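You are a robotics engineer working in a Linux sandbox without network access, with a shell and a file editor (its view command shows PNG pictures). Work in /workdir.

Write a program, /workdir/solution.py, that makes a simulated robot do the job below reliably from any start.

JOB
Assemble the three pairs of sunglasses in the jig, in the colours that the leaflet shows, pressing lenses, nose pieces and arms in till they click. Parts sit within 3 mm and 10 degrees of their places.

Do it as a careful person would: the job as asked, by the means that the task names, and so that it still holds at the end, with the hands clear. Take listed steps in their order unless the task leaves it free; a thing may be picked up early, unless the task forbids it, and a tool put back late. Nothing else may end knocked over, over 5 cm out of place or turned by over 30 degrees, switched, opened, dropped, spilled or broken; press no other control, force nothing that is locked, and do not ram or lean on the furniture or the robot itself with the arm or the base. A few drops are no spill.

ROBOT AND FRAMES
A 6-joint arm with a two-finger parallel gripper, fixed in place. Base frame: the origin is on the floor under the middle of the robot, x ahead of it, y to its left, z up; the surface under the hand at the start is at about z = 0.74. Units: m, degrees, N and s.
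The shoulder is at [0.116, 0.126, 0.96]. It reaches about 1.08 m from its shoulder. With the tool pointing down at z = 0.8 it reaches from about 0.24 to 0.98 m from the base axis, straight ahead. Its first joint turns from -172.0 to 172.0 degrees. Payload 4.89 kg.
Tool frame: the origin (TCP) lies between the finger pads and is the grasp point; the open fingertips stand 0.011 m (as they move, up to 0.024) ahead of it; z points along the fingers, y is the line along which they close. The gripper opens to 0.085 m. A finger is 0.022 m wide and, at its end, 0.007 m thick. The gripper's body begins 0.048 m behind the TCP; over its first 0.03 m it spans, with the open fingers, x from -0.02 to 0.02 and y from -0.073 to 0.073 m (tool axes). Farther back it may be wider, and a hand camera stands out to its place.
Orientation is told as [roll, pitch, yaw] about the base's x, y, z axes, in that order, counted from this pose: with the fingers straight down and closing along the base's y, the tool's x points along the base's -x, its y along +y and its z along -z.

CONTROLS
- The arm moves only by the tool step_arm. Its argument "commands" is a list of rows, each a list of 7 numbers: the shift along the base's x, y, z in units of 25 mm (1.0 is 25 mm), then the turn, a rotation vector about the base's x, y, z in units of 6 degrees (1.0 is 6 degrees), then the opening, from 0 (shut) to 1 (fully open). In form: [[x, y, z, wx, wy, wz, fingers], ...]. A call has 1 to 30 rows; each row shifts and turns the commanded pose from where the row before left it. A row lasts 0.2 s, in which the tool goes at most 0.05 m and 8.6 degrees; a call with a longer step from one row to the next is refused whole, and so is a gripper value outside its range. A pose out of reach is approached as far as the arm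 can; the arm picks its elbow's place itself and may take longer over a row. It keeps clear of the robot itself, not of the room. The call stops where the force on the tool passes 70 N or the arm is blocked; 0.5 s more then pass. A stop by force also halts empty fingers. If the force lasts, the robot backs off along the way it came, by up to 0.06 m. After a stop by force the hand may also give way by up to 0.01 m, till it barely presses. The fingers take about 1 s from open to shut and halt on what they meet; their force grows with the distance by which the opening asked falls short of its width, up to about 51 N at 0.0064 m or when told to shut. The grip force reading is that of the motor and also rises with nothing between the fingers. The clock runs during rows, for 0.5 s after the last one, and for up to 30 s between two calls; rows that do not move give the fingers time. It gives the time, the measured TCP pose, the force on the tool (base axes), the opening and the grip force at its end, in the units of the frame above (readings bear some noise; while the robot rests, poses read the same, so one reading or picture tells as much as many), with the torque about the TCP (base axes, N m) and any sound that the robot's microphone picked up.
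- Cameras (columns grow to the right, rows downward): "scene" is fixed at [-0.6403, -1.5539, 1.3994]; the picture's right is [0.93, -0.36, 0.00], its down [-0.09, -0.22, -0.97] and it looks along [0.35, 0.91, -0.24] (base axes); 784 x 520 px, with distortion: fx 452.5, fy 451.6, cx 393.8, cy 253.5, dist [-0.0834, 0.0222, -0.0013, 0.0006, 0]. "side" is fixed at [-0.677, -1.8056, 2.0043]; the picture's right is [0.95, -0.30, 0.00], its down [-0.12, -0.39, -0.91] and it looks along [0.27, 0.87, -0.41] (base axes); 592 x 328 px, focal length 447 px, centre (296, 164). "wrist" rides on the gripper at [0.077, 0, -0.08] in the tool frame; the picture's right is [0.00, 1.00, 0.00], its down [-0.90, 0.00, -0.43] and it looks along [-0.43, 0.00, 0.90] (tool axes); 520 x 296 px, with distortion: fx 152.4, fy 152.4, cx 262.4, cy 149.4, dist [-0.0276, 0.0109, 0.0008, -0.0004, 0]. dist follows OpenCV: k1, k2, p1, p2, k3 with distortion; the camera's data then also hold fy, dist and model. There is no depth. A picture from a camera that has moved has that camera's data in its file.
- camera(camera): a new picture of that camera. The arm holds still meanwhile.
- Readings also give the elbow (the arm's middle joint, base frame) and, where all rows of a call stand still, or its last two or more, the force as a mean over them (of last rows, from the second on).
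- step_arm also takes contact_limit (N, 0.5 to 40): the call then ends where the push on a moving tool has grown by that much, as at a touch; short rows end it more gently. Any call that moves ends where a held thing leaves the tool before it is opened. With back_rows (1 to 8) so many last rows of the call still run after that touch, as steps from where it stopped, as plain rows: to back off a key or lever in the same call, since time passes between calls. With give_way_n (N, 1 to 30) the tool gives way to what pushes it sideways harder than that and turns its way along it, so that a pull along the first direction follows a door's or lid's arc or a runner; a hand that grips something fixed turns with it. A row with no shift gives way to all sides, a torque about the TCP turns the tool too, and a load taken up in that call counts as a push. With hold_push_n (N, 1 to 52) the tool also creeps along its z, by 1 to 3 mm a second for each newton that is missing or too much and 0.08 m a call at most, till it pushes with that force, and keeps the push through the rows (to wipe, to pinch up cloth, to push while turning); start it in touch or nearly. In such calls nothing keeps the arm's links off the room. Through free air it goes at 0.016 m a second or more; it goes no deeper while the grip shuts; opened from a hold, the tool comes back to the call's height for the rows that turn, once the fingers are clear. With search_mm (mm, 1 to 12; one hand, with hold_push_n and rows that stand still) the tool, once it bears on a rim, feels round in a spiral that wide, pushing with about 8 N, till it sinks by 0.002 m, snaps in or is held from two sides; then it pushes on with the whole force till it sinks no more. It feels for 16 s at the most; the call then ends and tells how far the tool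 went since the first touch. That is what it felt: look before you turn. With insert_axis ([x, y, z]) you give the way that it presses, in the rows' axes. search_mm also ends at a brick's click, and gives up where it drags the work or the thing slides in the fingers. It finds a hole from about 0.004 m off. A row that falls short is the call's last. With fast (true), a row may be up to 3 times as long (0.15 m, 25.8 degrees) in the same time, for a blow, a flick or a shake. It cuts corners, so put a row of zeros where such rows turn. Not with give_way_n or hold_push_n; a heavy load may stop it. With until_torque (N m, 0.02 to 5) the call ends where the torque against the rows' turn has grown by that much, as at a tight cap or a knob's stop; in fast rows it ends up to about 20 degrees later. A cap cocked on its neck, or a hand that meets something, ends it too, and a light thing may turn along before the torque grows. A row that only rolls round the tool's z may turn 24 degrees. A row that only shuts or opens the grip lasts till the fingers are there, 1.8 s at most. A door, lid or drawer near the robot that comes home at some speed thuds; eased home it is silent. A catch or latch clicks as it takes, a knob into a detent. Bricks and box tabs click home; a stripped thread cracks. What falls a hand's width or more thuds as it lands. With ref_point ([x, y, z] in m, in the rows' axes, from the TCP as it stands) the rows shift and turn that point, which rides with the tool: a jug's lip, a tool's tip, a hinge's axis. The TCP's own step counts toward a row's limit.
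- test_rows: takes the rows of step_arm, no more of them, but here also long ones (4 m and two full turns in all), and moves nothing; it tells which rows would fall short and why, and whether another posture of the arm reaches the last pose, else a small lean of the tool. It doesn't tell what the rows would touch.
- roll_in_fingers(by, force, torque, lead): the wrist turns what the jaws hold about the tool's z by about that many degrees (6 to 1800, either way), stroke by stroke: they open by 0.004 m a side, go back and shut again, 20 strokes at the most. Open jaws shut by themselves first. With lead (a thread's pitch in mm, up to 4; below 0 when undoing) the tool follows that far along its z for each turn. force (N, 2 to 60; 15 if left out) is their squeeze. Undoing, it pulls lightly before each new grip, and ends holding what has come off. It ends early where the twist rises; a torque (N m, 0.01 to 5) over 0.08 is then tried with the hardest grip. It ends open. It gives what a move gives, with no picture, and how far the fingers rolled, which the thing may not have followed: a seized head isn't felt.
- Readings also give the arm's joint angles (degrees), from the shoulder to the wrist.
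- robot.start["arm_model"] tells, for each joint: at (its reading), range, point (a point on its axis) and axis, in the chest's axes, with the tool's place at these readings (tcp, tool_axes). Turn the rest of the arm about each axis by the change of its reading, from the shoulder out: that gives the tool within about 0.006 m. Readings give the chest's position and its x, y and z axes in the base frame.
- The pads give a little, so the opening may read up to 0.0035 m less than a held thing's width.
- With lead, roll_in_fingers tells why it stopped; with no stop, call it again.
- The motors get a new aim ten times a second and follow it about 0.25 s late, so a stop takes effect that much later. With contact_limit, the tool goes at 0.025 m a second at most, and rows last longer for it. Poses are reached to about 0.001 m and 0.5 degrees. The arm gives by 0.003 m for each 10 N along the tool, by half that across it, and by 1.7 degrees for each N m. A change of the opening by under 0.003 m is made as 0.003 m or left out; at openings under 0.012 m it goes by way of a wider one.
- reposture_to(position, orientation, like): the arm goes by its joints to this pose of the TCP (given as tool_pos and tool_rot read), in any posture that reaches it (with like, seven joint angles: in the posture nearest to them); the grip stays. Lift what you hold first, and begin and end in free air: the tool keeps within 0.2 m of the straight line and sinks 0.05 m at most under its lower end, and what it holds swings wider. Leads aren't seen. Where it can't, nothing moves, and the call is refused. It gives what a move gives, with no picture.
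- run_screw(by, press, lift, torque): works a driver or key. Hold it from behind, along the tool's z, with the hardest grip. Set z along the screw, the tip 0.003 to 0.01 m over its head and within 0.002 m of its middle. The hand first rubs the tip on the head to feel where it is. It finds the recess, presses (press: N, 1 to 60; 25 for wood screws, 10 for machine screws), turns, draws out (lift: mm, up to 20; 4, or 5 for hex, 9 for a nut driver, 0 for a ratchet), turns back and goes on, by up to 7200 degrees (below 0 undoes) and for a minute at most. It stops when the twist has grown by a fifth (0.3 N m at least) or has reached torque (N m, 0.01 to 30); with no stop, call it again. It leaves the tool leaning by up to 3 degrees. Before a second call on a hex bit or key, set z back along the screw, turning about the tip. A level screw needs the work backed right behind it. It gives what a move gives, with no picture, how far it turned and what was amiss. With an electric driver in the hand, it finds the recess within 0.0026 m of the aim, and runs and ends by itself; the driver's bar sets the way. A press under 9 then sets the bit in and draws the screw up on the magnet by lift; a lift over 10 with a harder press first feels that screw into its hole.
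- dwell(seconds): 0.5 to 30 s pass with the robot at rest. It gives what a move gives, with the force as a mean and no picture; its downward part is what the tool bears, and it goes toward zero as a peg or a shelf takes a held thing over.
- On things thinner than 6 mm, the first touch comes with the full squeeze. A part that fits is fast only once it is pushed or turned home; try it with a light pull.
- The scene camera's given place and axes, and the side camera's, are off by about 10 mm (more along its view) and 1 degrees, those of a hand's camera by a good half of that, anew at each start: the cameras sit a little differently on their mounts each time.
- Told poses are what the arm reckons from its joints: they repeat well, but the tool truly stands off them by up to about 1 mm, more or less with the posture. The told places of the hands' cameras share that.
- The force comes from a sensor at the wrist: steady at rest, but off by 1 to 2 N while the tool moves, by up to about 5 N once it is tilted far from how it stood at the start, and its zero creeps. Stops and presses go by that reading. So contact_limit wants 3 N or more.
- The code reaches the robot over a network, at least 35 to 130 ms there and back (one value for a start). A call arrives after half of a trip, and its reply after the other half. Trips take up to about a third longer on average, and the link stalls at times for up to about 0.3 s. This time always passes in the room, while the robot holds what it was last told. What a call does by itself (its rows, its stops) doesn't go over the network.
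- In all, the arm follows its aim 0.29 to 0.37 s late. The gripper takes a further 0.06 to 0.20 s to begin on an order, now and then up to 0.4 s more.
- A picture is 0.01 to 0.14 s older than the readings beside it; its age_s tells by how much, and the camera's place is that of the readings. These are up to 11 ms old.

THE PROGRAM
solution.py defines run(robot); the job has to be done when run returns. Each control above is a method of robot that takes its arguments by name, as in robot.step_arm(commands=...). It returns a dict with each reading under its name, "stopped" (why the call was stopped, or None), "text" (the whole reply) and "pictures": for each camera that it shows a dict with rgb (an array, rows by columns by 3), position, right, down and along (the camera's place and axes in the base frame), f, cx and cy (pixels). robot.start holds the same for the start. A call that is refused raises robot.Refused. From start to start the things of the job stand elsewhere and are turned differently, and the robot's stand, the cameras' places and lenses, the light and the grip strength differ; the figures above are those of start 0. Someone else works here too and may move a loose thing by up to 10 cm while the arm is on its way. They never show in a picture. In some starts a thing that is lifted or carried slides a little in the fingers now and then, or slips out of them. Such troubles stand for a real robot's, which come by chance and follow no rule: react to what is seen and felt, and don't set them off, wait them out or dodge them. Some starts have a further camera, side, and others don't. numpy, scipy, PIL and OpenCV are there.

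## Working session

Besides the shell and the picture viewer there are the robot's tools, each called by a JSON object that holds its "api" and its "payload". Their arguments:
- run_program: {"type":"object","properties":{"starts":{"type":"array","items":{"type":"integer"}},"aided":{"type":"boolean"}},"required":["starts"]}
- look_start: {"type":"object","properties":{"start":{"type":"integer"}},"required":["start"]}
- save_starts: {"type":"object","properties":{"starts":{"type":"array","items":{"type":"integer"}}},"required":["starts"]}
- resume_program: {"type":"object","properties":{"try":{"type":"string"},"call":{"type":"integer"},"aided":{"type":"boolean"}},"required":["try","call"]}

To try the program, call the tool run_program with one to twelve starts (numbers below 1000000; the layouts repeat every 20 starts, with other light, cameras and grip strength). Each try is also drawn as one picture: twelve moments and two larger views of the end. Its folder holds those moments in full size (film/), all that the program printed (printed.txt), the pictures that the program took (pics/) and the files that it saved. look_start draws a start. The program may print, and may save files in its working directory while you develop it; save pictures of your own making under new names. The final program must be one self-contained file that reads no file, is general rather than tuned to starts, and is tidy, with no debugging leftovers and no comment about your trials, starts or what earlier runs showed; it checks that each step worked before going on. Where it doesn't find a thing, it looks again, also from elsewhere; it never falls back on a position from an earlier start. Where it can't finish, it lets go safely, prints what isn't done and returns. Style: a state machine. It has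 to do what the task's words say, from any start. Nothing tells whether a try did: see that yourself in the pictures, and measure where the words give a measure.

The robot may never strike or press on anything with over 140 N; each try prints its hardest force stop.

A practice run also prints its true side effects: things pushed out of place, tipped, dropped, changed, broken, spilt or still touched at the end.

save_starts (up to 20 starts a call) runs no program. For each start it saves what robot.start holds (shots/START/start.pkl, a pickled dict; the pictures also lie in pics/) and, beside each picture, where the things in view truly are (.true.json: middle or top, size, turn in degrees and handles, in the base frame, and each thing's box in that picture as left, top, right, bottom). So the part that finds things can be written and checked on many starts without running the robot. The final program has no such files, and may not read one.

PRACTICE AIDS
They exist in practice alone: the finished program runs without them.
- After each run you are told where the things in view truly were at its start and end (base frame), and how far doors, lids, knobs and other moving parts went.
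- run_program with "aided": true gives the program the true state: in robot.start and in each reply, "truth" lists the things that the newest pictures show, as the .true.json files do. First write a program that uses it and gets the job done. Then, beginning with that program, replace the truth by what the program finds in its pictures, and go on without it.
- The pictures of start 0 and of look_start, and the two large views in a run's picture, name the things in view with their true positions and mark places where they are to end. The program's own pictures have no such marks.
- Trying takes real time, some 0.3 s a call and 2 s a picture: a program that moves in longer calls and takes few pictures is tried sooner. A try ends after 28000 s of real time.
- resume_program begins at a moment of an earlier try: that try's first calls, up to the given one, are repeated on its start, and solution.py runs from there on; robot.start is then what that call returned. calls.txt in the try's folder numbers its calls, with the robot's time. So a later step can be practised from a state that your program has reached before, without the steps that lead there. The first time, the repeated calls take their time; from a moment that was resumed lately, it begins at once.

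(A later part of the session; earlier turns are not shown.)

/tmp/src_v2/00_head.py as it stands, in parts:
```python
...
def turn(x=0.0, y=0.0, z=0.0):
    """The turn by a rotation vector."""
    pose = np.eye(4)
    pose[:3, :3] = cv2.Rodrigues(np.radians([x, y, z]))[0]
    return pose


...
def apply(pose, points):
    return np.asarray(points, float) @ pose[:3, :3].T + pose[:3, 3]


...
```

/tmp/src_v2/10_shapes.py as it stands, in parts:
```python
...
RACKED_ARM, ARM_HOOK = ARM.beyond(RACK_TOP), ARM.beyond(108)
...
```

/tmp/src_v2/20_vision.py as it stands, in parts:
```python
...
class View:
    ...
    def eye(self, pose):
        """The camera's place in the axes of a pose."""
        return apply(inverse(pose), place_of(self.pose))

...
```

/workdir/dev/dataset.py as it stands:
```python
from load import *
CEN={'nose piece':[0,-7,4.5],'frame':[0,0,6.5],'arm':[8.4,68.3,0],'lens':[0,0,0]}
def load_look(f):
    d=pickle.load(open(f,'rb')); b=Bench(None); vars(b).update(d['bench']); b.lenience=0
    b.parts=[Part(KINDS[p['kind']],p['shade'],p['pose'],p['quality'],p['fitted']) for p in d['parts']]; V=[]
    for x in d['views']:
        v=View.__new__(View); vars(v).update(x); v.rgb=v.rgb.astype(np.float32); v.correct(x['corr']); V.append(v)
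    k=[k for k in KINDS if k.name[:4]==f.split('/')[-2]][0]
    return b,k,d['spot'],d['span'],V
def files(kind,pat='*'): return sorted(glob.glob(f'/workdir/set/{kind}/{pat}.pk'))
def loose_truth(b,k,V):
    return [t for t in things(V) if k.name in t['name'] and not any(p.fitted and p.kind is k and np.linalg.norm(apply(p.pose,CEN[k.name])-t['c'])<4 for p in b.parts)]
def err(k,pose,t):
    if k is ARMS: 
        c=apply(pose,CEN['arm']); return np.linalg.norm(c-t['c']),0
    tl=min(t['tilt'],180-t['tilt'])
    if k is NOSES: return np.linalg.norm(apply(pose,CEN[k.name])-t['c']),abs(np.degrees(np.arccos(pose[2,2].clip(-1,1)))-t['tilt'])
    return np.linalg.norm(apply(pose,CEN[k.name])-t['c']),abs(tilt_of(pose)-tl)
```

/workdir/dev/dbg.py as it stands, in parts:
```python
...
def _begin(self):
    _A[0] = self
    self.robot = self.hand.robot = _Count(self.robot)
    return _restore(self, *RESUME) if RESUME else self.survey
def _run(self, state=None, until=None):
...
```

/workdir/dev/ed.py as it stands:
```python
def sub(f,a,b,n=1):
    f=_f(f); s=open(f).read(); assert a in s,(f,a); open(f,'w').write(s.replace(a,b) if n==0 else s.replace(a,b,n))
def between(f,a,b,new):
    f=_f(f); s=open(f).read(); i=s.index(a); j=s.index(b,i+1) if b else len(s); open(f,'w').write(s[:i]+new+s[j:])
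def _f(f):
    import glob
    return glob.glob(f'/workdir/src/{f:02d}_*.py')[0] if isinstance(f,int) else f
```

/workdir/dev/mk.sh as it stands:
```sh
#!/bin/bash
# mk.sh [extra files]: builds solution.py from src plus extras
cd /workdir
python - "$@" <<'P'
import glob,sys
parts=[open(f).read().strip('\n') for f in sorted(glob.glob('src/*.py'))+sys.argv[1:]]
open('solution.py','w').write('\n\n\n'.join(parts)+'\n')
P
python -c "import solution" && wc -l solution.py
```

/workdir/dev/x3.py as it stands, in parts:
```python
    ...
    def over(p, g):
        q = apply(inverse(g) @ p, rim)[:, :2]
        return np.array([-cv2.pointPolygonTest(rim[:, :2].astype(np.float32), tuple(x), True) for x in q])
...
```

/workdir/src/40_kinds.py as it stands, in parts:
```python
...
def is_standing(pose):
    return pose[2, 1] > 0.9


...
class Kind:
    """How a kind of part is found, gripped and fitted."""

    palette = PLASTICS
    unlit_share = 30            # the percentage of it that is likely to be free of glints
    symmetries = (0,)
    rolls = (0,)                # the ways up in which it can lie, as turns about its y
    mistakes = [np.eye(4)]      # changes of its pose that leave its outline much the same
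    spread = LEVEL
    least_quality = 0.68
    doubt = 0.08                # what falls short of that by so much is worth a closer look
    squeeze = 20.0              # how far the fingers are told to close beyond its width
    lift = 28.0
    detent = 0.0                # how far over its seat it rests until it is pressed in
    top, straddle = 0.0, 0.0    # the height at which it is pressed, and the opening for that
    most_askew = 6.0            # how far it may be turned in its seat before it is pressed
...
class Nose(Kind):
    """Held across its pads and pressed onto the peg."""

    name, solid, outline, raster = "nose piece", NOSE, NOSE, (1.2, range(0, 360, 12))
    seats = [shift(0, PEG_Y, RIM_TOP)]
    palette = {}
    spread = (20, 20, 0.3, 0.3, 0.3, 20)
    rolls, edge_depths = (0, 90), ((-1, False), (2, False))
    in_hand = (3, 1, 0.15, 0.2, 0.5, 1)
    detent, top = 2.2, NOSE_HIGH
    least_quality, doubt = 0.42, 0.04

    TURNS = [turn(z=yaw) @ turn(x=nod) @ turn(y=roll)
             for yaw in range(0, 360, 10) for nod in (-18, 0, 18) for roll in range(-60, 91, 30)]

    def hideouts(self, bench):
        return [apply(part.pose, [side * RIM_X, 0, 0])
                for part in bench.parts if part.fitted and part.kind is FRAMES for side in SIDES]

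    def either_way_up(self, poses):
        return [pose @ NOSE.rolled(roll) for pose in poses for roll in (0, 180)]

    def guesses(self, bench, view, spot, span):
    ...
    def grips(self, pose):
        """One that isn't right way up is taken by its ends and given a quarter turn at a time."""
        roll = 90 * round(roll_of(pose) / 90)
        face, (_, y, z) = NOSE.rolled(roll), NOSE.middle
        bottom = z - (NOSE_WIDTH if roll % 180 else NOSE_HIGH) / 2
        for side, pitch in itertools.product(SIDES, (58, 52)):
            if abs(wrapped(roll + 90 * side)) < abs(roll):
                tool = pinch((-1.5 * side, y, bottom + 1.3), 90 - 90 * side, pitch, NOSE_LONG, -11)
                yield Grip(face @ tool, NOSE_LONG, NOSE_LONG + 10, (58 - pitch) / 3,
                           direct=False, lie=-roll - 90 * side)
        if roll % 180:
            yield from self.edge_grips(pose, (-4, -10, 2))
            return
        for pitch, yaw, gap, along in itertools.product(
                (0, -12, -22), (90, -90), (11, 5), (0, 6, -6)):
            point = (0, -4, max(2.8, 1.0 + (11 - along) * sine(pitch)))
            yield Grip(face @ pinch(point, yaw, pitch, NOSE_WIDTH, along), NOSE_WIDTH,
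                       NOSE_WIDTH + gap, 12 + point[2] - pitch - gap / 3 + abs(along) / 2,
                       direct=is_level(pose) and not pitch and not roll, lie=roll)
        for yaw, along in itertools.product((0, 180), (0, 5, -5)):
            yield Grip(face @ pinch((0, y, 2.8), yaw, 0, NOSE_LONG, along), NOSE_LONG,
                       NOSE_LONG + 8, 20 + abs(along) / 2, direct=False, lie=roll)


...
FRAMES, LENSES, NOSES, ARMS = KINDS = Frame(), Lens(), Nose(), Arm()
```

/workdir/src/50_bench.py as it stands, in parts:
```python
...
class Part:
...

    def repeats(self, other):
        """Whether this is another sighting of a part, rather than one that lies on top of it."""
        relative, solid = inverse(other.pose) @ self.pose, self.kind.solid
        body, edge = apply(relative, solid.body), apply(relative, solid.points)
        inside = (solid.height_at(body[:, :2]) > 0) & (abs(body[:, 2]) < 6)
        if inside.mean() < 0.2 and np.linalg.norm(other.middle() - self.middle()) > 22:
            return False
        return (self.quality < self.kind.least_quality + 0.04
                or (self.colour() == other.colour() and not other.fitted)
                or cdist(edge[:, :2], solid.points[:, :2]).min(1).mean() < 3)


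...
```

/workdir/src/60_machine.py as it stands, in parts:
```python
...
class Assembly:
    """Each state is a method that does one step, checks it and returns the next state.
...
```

View /workdir/v/a.png

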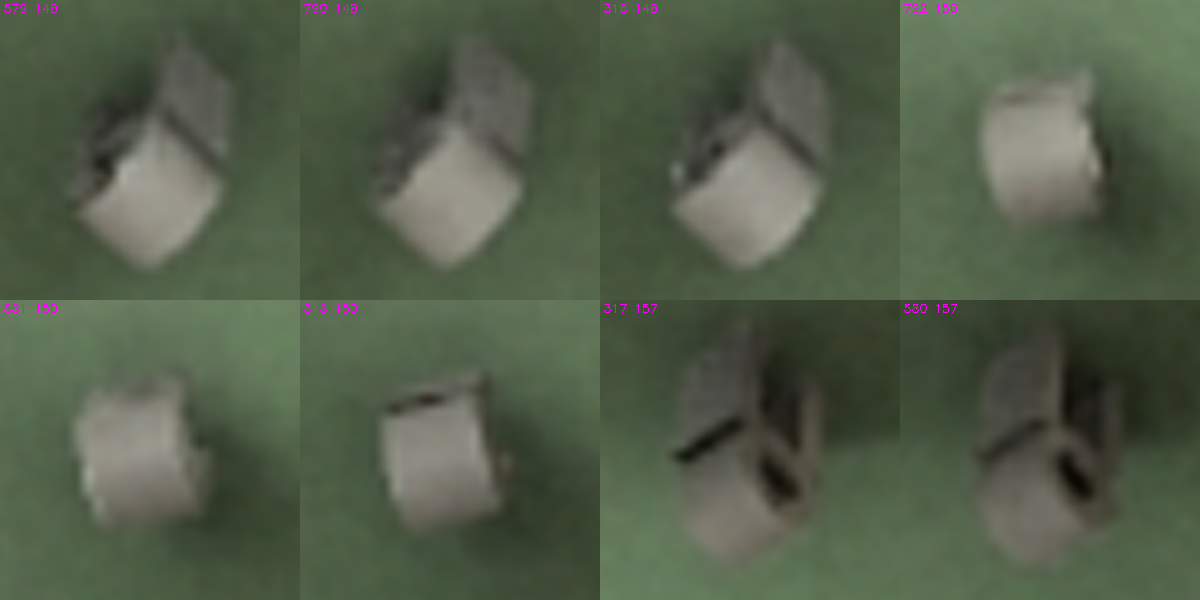

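```bash
cd /workdir && export OMP_NUM_THREADS=1 OPENBLAS_NUM_THREADS=1 PYTHONPATH=$PYTHONPATH:dev:. && cp -r src /tmp/src_v3 && grep -n "is_standing" src/*.py; cat dev/ev.py; cat dev/x5.py; grep -n "look #31[4-8]" -A1 runs/051_start69/log.txt; grep -n "c16[0-9][0-9]\]\|c1[3-5][0-9][0-9]\]" runs/051_start69/log.txt | head -20
```

```text
src/40_kinds.py:31:def is_standing(pose):
src/40_kinds.py:137:            if -5 < gap < 8 and not is_standing(seen.pose):
src/40_kinds.py:324:        if is_standing(pose):
src/40_kinds.py:345:                for guess in filter(is_standing, earlier + guesses)]
src/40_kinds.py:363:        if is_standing(pose):
src/50_bench.py:190:            body = apply(seen.pose, (RACKED_ARM if is_standing(seen.pose) else kind.solid).body)
src/50_bench.py:207:                shades = [part.shade] + [known.shade] * (not is_standing(part.pose))
src/60_machine.py:149:        if is_standing(part.pose):
src/60_machine.py:172:            bench.forget([part for part in bench.loose(task.kind) if not is_standing(part.pose)])
src/60_machine.py:215:        return self.put_off if task.put_off % 2 or is_standing(part.pose) else self.rake
src/60_machine.py:249:        if not is_standing(part.pose):
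src/60_machine.py:307:        if is_standing(self.rest):
src/60_machine.py:313:        for _ in range(4 * is_standing(self.rest)):
# ev.py list [pattern] : scores true parts and phantoms
from dataset import *
import multiprocessing as mp, os
cv2.setNumThreads(1)
def one(f):
    b,k,spot,span,V=load_look(f); t0=time.process_time()
    b.parts=[p for p in b.parts if p.fitted or p.kind is not k or is_standing(p.pose)]
    A=loose_truth(b,k,V); T=[t for t in A if np.linalg.norm(t['c'][:2]-spot[:2])<span*0.9 and t['c'][2]<800]
    P=b.parts_in(V,k,spot,span,k.least_quality-0.22); out=[]; near=25 if k is ARMS else 7
    for t in T:
        c=[p for p in P if err(k,p.pose,t)[0]<near]
        p=c[0] if c else None
        out.append(('T',t['tilt'],t['c'],p and p.quality,p and err(k,p.pose,t),p and p.pose,p and p.shade,t['name']))
    for p in P:
        if all(err(k,p.pose,t)[0]>=near for t in things(V) if k.name in t['name']): out.append(('P',round(tilt_of(p.pose)),p.middle(),p.quality,None,p.pose,p.shade,p.colour()))
    return f,len(V),span,out,time.process_time()-t0
if __name__=='__main__':
    L=open(f'set/{sys.argv[1]}.txt').read().split('\n')
    if len(sys.argv)>2: L=[f for f in L if re.search(sys.argv[2],f)]
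    R=mp.Pool(2).map(one,L,1); pickle.dump(R,open('/tmp/ev.pk','wb'))
    for name,sel in (('close',lambda r:r[2]<50),('far',lambda r:r[2]>50)):
        X=[(r[0].split('/')[-1].replace('start','').rsplit('_',2)[0],o) for r in R if sel(r) for o in r[3]]
        tq=sorted((round(o[3] or 0,2),n,o[1]) for n,o in X if o[0]=='T'); pq=sorted(((round(o[3],2),n,o[1]) for n,o in X if o[0]=='P'),reverse=True)
        fm=lambda l:' '.join(f'{q:.2f}:{n}:t{t}' for q,n,t in l)
        print(name,'true',len(tq),'median',tq and tq[len(tq)//2][0],'|',fm(tq[:14])); print(name,'phantom',len(pq),'|',fm(pq[:10]))
        print(name,'thr miss/phantom',' '.join(f'{th:.2f}:{sum(q<th for q,_,_ in tq)}/{sum(q>=th for q,_,_ in pq)}' for th in np.arange(-0.16,0.2,0.04)+load_look(L[0])[1].least_quality))
        if name=='close': print('  bad pose',' '.join(f'{n}:t{o[1]}:d{o[4][0]:.1f}:{o[4][1]:.0f}' for n,o in X if o[0]=='T' and o[4] and (o[4][0]>2.8 or o[4][1]>10)))
    print('cpu',np.mean([r[4] for r in R]).round(1),np.max([r[4] for r in R]).round(1))
CASES = [('040_start115', 569), ('040_start41', 645), ('040_start42', 608), ('040_start43', 594), ('040_start46', 642), ('040_start47', 781)]
STOP_AT = 'arm'
def _case(A):
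    def gap(case):
        with open(f'/workdir/runs/{case[0]}/states.pk', 'rb') as f:
            d = _pk.load(f)
            while d['call'] != case[1]: d = _pk.load(f)
        return abs(d['hand']['aim'] - A.hand.pose).max()
    return min(CASES, key=gap)
def _run5(A):
    global RESUME
    RESUME = _case(A); state = _begin(A)
    for t in A.tasks: t.tries = 99 * (t.kind.name == STOP_AT)
    _run(A, A.choose if STOP_AT else state)
Assembly.run = _run5
563:   look #314 nose piece [878.8 -39.1 756.1] 24
564:   look #315 nose piece [776.  279.8 739.8] 130 
565-       [6.1 7.5 6.1] q0.34 [751.  245.  746.1] y125.4 t90.0 | true-est [5.7 4.6 5.9] y34.0 t96
566:   look #318 nose piece [759.5 245.5 746.1] 24
567-   look #319 nose piece [605.5 100.3 739.8] 130
590:[2252s c1375] choose nose piece of pair 1
591:[2252s c1375] locate nose piece of pair 1
594:[2268s c1384] recover nose piece of pair 1
595:[2278s c1386] choose nose piece of pair 1
596:[2278s c1386] search nose piece of pair 1
615:[2441s c1474] choose nose piece of pair 1
616:[2441s c1474] locate nose piece of pair 1
619:[2457s c1483] recover nose piece of pair 1
620:[2466s c1485] choose nose piece of pair 1
621:[2466s c1485] search nose piece of pair 1
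638:[2615s c1563] choose nose piece of pair 1
639:[2615s c1563] locate nose piece of pair 1
642:[2630s c1572] plan nose piece of pair 1
643:[2630s c1572] put_off nose piece of pair 1
644:[2630s c1572] choose nose piece of pair 1
645:[2630s c1572] locate nose piece of pair 1
648:[2646s c1581] recover nose piece of pair 1
649:[2655s c1583] choose nose piece of pair 1
650:[2655s c1583] search nose piece of pair 1
665:[2788s c1652] choose nose piece of pair 1
```

```bash
cd /workdir && export OMP_NUM_THREADS=1 OPENBLAS_NUM_THREADS=1 PYTHONPATH=$PYTHONPATH:dev:. && (python dev/ev.py nose | cut -c1-420) ; cat > dev/t.py <<'E'
from ed import *
sub(40,"if -5 < gap < 8 and not is_standing(seen.pose):","if -5 < gap < 8 and (self.can_stand or not is_standing(seen.pose)):")
sub(40,"    mistakes = [np.eye(4)] ","    can_stand = False           # on its end, by itself\n    mistakes = [np.eye(4)] ")
sub(40,"    rolls, edge_depths = (0, 90), ((-1, False), (2, False))\n","    rolls, edge_depths, can_stand = (0, 90), ((-1, False), (2, False)), True\n")
sub(40,'''    TURNS = [turn(z=yaw) @ turn(x=nod) @ turn(y=roll)
             for yaw in range(0, 360, 10) for nod in (-18, 0, 18) for roll in range(-60, 91, 30)]
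''','''    TURNS = [turn(z=yaw) @ turn(x=nod) @ turn(y=roll) for yaw in range(0, 360, 10)
             for nod, roll in [(95, 0), *itertools.product((-18, 0, 18), range(-60, 91, 30))]]
''')
sub(40,'''        """One that isn't right way up is taken by its ends and given a quarter turn at a time."""
''','''        """One that isn't right way up is taken by its ends and given a quarter turn at a time.

        One that stands on end has no grips, and so gets raked over.
        """
        if is_standing(pose):
            return
''')
sub(50,'''    def repeats(self, other):''','''    def is_racked(self):
        return self.kind is ARMS and is_standing(self.pose)

    def repeats(self, other):''')
sub(50,'''            body = apply(seen.pose, (RACKED_ARM if is_standing(seen.pose) else kind.solid).body)
''','''            racked = kind is ARMS and is_standing(seen.pose)
            body = apply(seen.pose, (RACKED_ARM if racked else kind.solid).body)
''')
sub(50,"(not is_standing(part.pose))","(not part.is_racked())")
sub(60,"is_standing(part.pose)","part.is_racked()",0)
E
python dev/t.py; python dev/ev.py nose | cut -c1-420; cat dev/dbg.py
```

```text
Still running in the background as job /tmp/bash_jobs.1000/4319aac7624c (pid 8931).
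```

```bash
cat /tmp/bash_jobs.1000/4319aac7624c/stdout; wc -l /workdir/set/nose.txt; cat /workdir/dev/dbg.py
```

```text
close true 119 median 0.71 | 0.34:040_47_198:t28 0.35:040_47_183:t70 0.35:040_47_195:t28 0.37:040_47_186:t70 0.46:041_43_093:t58 0.47:041_43_007:t0 0.52:036_23_155:t5 0.53:040_43_156:t0 0.54:030_13_238:t0 0.55:036_23_141:t5 0.55:041_43_133:t180 0.58:036_23_152:t5 0.58:042_41_007:t90 0.58:042_41_043:t90
close phantom 66 | 0.81:033_15_311:t0 0.80:033_15_302:t0 0.80:033_15_296:t0 0.38:041_43_136:t1 0.34:030_11_047:t90 0.33:039_110_211:t90 0.33:036_39_059:t90 0.33:036_23_170:t41 0.33:033_17_524:t65 0.30:039_110_045:t90
close thr miss/phantom 0.26:0/30 0.30:0/12 0.34:0/5 0.38:4/4 0.42:4/3 0.46:4/3 0.50:6/3 0.54:8/3 0.58:15/3
  bad pose 040_47_183:t70:d2.2:12 042_41_026:t19:d1.3:19 042_41_121:t87:d1.1:11
far true 98 median 0.68 | 0.00:030_12_046:t0 0.00:040_41_147:t30 0.00:040_46_146:t33 0.00:040_46_148:t33 0.00:040_47_178:t28 0.00:040_47_180:t28 0.00:041_43_155:t180 0.00:042_41_001:t30 0.00:042_41_013:t30 0.00:042_41_016:t30 0.00:042_41_017:t30 0.00:042_41_017:t90 0.38:040_43_139:t0 0.40:041_43_001:t0
far phantom 86 | 0.58:037_28_045:t90 0.57:037_28_077:t90 0.48:036_23_265:t90 0.46:033_16_305:t90 0.45:041_43_130:t90 0.44:037_28_053:t0 0.43:039_115_047:t90 0.42:036_23_271:t59 0.41:041_43_169:t41 0.41:037_31_052:t0
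far thr miss/phantom 0.26:12/60 0.30:12/45 0.34:12/36 0.38:12/20 0.42:16/7 0.46:17/4 0.50:19/2 0.54:23/2 0.58:27/0
cpu 5.8 9.2
308 /workdir/set/nose.txt


# ======== development hooks
import pickle as _pk, time as _time
np.set_printoptions(precision=1, suppress=True, linewidth=170)
_LOG = None
_SHOTS = []
def log(*a):
    global _LOG
    if _LOG is None: _LOG = open('log.txt', 'w')
    print(*a, file=_LOG, flush=True)
def desc(T): return f"{T[:3,3]} y{yaw_of(T):.1f} t{tilt_of(T):.1f}"
def _view(self, tag=''):
    import sys
    r = self.robot.camera(camera="wrist"); pic = r["pictures"]["wrist"]; self.listen(r); 'heard' in r['text'] and log('   !! camera', re.findall("heard:.*", r["text"]))
    tag = tag or '/'.join(sys._getframe(k).f_code.co_name for k in (3, 2, 1))
    self.truth = r.get('truth')
    with open(f'shots{len(_SHOTS) // 50:02d}.pk', 'ab') as f:
        _pk.dump(dict(tag=tag, pic=pic, p=self.pose[:3, 3] / 1000, R=self.pose[:3, :3], opening=self.opening / 1000, truth=self.truth, corr=self.correction), f)
    _SHOTS.append(tag)
    v = View(pic, self.pose, self.opening, self.correction); v.n = len(_SHOTS) - 1
    return v
Hand.view = _view
import sys as _sys
_A = [None]
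def _tr(pose, name):
    T = [t for t in (getattr(_A[0].hand, 'truth', None) or []) if name in t['name']]
    if not T: return ''
    c = apply(pose, {'nose': [0, -7, 4.5], 'frame': [0, 0, 6.5], 'arm': [8.4, 68.3, 0]}.get(name, [0, 0, 0]))
    t = min(T, key=lambda t: np.linalg.norm(np.array(t['centre']) * 1000 - c))
    return f"| true-est {np.array(t['centre']) * 1000 - c} y{t['yaw']} t{t['tilt']}"
_NAMES = {id(FRAME): 'frame', id(LENS): 'lens', id(NOSE): 'nose', id(ARM): 'arm', id(LOCATORS): 'loc'}
_fit = fit
def fit(solid, guess, views, *a, **k):
    s = _fit(solid, guess, views, *a, **k); who = _sys._getframe(1).f_code.co_name
    if who in ('pick', 'sight_held', 'align', 'press', 'check', '<genexpr>', 'review', 'sight_frame'):
        n = _NAMES.get(id(solid), 'arm'); U = inverse(UPRIGHT) if n == 'arm' else np.eye(4)
        log(f"   fit {who} {n} #{views[-1].n} q{s.quality:.2f} {desc(s.pose @ U)} d{(s.pose - guess)[:3, 3]} r{turn_between(guess, s.pose)}", _tr(s.pose, n))
    return s
def _wrap(cls, name, after):
    f = getattr(cls, name)
    def g(self, *a, **k):
        r = f(self, *a, **k); after(self, r, *a); return r
    setattr(cls, name, g)
def _miss():
    A = _A[0]
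    if not A.task or A.seat is None: return ''
    goal = A.frame_pose() @ A.seat
    return f"miss {((A.hand.pose @ (A.held if A.held is not None else shift(z=23.9))) - goal)[:3, 3]}"
_wrap(Hand, 'feel', lambda h, r, *a: log('   feel', r, desc(h.pose), h.force, _miss()))
_wrap(Hand, 'push', lambda h, r, *a: log('   push', a, r, desc(h.pose), 'peak', h.peak, _miss(), setattr(h, 'peak', np.zeros(3)) or ''))
_wrap(Hand, 'grip', lambda h, r, *a: h.squeeze > 3 and log(f'   grip {h.asked:.1f} -> {h.opening:.1f} {h.squeeze}N', desc(h.pose), h.force))
def _read(h, r, reply):
    h.t = reply['t']; h.calls = getattr(h, 'calls', -1) + 1
    if h.force[2] > getattr(h, 'peak', -np.ones(3) * 99)[2]: h.peak = h.force
    for l in reply['text'].split('\n'):
        if l.startswith('heard') or (l.startswith('stopped') and "row's line" not in l): log('   !!', l[:90], desc(h.pose), h.force, h.opening)
_wrap(Hand, 'read', _read)
_wrap(Bench, 'look_for', lambda b, r, kind, spot, span, *a: log(f'   look #{len(_SHOTS) - 1}', kind.name, spot, span, *[f"\n      {p.colour()} {p.shade * 10} q{p.quality:.2f} {desc(p.pose)} {_tr(p.pose, kind.name.split()[0])}" for p in r]))
class _Count:
    def __init__(self, robot): self.r, self.n = robot, 0
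    def __getattr__(self, k):
        a = getattr(self.r, k)
        if k not in ('step_arm', 'camera', 'test_rows', 'dwell'): return a
        def g(**kw):
            self.n += 1; return a(**kw)
        return g
RESUME, MAXFAIL, MAXT = None, 20, 3500
def _dump(A, state):
    b, h = A.bench, A.hand
    ix = lambda l, x: None if x is None or x not in l else l.index(x)
    d = dict(call=A.robot.n, state=state.__name__,
             bench={k: v for k, v in vars(b).items() if k not in ('hand', 'parts')},
             hand={k: getattr(h, k) for k in ('aim', 'asked', 'mount', 'correction', 'clicked')},
             parts=[dict(vars(p), kind=KINDS.index(p.kind)) for p in b.parts], tasks=[dict(vars(t), kind=KINDS.index(t.kind), fitted=None) for t in A.tasks],
             frames={k: ix(b.parts, p) for k, p in A.frames.items()}, part=ix(b.parts, A.part), task=ix(A.tasks, A.task), grip=A.grip and vars(A.grip),
             own={k: v for k, v in vars(A).items() if v is None or isinstance(v, (np.ndarray, int, float, bool, np.generic))})
    with open('states.pk', 'ab') as f: _pk.dump(d, f)
def _restore(A, run, call):
    with open(f'/workdir/runs/{run}/states.pk', 'rb') as f:
        d = _pk.load(f)
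        while d['call'] != call: d = _pk.load(f)
    vars(A).update(d['own']); vars(A.bench).update(d['bench']); vars(A.hand).update(d['hand'])
    P = A.bench.parts = [_part(p) for p in d['parts']]
    A.tasks = [Task(**dict(t, kind=KINDS[t['kind']], fitted=_fitted(t, P, A.bench))) for t in d['tasks']]
    A.frames = {k: P[i] for k, i in d['frames'].items()}
    A.part = None if d['part'] is None else P[d['part']]; A.task = None if d['task'] is None else A.tasks[d['task']]
    A.grip = d['grip'] and Grip(**d['grip']); A.robot.n = call
    return getattr(A, d['state'])
def _begin(self):
    _A[0] = self
    self.robot = self.hand.robot = _Count(self.robot)
    return _restore(self, *RESUME) if RESUME else self.survey
def _run(self, state=None, until=None):
    state = state or _begin(self)
    while state:
        if self.hand.t > MAXT: break
        if until and state.__name__ in until: return state
        t0 = _time.process_time(); log(f"[{self.hand.t:.0f}s c{self.robot.n}] {state.__name__} {self.task or ''}"); _dump(self, state)
        try:
            was = state; state = state()
            if was == self.plan and state == self.pick: g = self.grip; log('   grip', desc(g.tool), g.width, g.opening, round(g.cost, 1), g.direct, g.grounded, 'take', desc(self.part.pose @ g.tool))
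            if was == self.review: g = self.frame_pose() @ self.seat; log('   lies', f'#{len(_SHOTS) - 1}', (self.part.pose - g)[:2, 3], round(wrapped(yaw_of(self.part.pose) - yaw_of(g)), 1), _tr(self.part.pose, self.part.kind.name.split()[0]))
            if was == self.take_stock: log('   edge', self.bench.left_edge - self.bench.jig[1, 3], desc(self.bench.leaflet), desc(self.bench.board), desc(self.bench.jig))
        except (Setback, self.robot.Refused) as trouble:
            print(f"{self.hand.t:.0f}s {state.__name__} {self.task or 'getting ready'}: {str(trouble)[:70]}"); log('   SETBACK', trouble)
            self.failed, state = state, self.finish if state == self.recover else self.recover
            _A.append(1)
            if len(_A) > MAXFAIL: break
        if _time.process_time() - t0 > 8: log('   cpu', round(_time.process_time() - t0))
    _pk.dump(dict(jig=self.bench.jig, leaflet=self.bench.leaflet, board=self.bench.board, rack=self.bench.rack, corr=self.hand.correction, grey=self.bench.grey), open('bench.pk', 'wb'))
    self.hand.view('end')
Assembly.run = _run
def _part(p):
    p = dict(p, kind=KINDS[p['kind']])
    if 'colour' in p: p['shade'] = np.array(p['kind'].palette.get(p.pop('colour'), (1, 1, 1)))
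    p.pop('sure', 0)
    return Part(**p)
def _fitted(t, P, b):
    return min((p for p in P if p.kind is KINDS[t['kind']]), key=lambda p: apart(p.pose, b.jig @ NESTS[t['nest']] @ t['seat'])) if t['done'] else None
```

```bash
cd /workdir && export OMP_NUM_THREADS=1 OPENBLAS_NUM_THREADS=1 PYTHONPATH=$PYTHONPATH:dev:. && sed -n 9,16p /tmp/bash_jobs.1000/4319aac7624c/stdout; cat > dev/x5.py <<'E'
CASES = [('051_start69', 859)]
STOP_AT = 'arm'
def _run5(A):
    global RESUME
    RESUME = CASES[0]; state = _begin(A)
    A.lost_at = np.array([790., 225., 740.])
    for t in A.tasks: t.tries = 99 * (t.kind.name == STOP_AT)
    _run(A, A.choose if STOP_AT else state)
Assembly.run = _run5
E
dev/mk.sh dev/dbg.py dev/x5.py
```

```text
close true 119 median 0.71 | 0.34:040_47_198:t28 0.35:040_47_183:t70 0.35:040_47_195:t28 0.37:040_47_186:t70 0.46:041_43_093:t58 0.47:041_43_007:t0 0.52:036_23_155:t5 0.53:040_43_156:t0 0.54:030_13_238:t0 0.55:036_23_141:t5 0.55:041_43_133:t180 0.58:036_23_152:t5 0.58:042_41_007:t90 0.58:042_41_043:t90
close phantom 67 | 0.81:033_15_311:t0 0.80:033_15_302:t0 0.80:033_15_296:t0 0.38:041_43_136:t1 0.34:030_11_047:t90 0.33:039_110_211:t90 0.33:036_39_059:t90 0.33:036_23_170:t41 0.33:033_17_524:t65 0.31:036_21_046:t90
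close thr miss/phantom 0.26:0/33 0.30:0/15 0.34:0/5 0.38:4/4 0.42:4/3 0.46:4/3 0.50:6/3 0.54:8/3 0.58:15/3
  bad pose 040_47_183:t70:d2.2:12 042_41_026:t19:d1.3:19 042_41_121:t87:d1.1:11
far true 98 median 0.68 | 0.00:030_12_046:t0 0.00:040_41_147:t30 0.00:040_46_146:t33 0.00:040_46_148:t33 0.00:040_47_178:t28 0.00:040_47_180:t28 0.00:041_43_155:t180 0.00:042_41_001:t30 0.00:042_41_013:t30 0.00:042_41_016:t30 0.00:042_41_017:t30 0.00:042_41_017:t90 0.38:040_43_139:t0 0.40:041_43_001:t0
far phantom 86 | 0.58:037_28_045:t90 0.57:037_28_077:t90 0.48:036_23_265:t90 0.46:033_16_305:t90 0.45:041_43_130:t90 0.44:037_28_053:t0 0.43:039_115_047:t90 0.42:036_23_271:t59 0.41:041_43_169:t41 0.41:037_31_052:t0
far thr miss/phantom 0.26:12/60 0.30:12/45 0.34:12/36 0.38:12/20 0.42:16/7 0.46:17/4 0.50:19/2 0.54:23/2 0.58:27/0
cpu 6.2 10.5
2232 solution.py
```

{"api": "resume_program", "payload": {"try": "051_start69", "call": 859, "aided": true}}

```text
start 69: the program ran to its end; ended at 1588 s after 206 calls; force stops 1, the hardest at 70 N; side effects: none; picture: runs/052_start69/film.png
truly, at the start (base frame, m): black frame middle [0.583, -0.102, 0.747], turned -106.0 degrees; red frame middle [0.757, 0.082, 0.747], turned -71.0 degrees; white frame middle [0.704, 0.303, 0.747], turned -169.0 degrees; green lens middle [0.666, -0.315, 0.763], turned -100.0 degrees; green lens middle [0.75, -0.388, 0.763], turned -90.0 degrees; brown lens middle [0.671, -0.392, 0.763], turned -84.0 degrees; brown lens middle [0.835, -0.323, 0.763], turned -90.0 degrees; blue lens middle [0.75, -0.323, 0.763], turned -90.0 degrees; blue lens middle [0.835, -0.388, 0.763], turned -90.0 degrees; nose piece middle [0.662, 0.015, 0.745], turned 64.0 degrees; nose piece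 middle [0.621, 0.155, 0.745], turned 158.0 degrees; nose piece middle [0.79, 0.241, 0.745], turned -77.0 degrees; black arm middle [0.81, -0.511, 0.814], turned 0.0 degrees; black arm middle [0.69, -0.511, 0.814], turned 0.0 degrees; red arm middle [0.65, -0.511, 0.814], turned 0.0 degrees; red arm middle [0.77, -0.511, 0.814], turned 0.0 degrees
truly, at the end (base frame, m): black frame middle [0.839, -0.12, 0.757], turned -90.0 degrees; red frame middle [0.755, -0.12, 0.757], turned -90.0 degrees; white frame middle [0.671, -0.121, 0.757], turned -90.0 degrees; green lens middle [0.839, -0.154, 0.754], turned -91.0 degrees; green lens middle [0.839, -0.086, 0.754], turned -88.0 degrees; brown lens middle [0.755, -0.086, 0.754], turned -90.0 degrees; brown lens middle [0.755, -0.154, 0.754], turned -91.0 degrees; blue lens middle [0.671, -0.087, 0.754], turned -91.0 degrees; blue lens middle [0.671, -0.155, 0.754], turned -90.0 degrees; nose piece middle [0.842, -0.12, 0.76], turned -88.0 degrees; nose piece middle [0.758, -0.12, 0.76], turned -89.0 degrees; nose piece middle [0.674, -0.121, 0.76], turned -90.0 degrees; black arm middle [0.81, -0.511, 0.814], turned 0.0 degrees; black arm middle [0.69, -0.511, 0.814], turned 0.0 degrees; red arm middle [0.65, -0.511, 0.814], turned 0.0 degrees; red arm middle [0.77, -0.511, 0.814], turned 0.0 degrees
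nose piece of pair 1: there is no room to grip it
nose piece of pair 1: there is no room to grip it
Not done: black arm of pair 3, black arm of pair 3, red arm of pair 2, red arm of pair 2, white arm of pair 1, white arm of pair 1
```

```bash
cd /workdir && export OMP_NUM_THREADS=1 OPENBLAS_NUM_THREADS=1 PYTHONPATH=$PYTHONPATH:dev:. && awk 'length>100{print FILENAME": "FNR}' src/*.py; dev/mk.sh dev/dbg.py; df -h /workdir | tail -1; du -sh runs
```

```text
2221 solution.py
/dev/vda        252G   15G   67G  19% /
11G	runs
```

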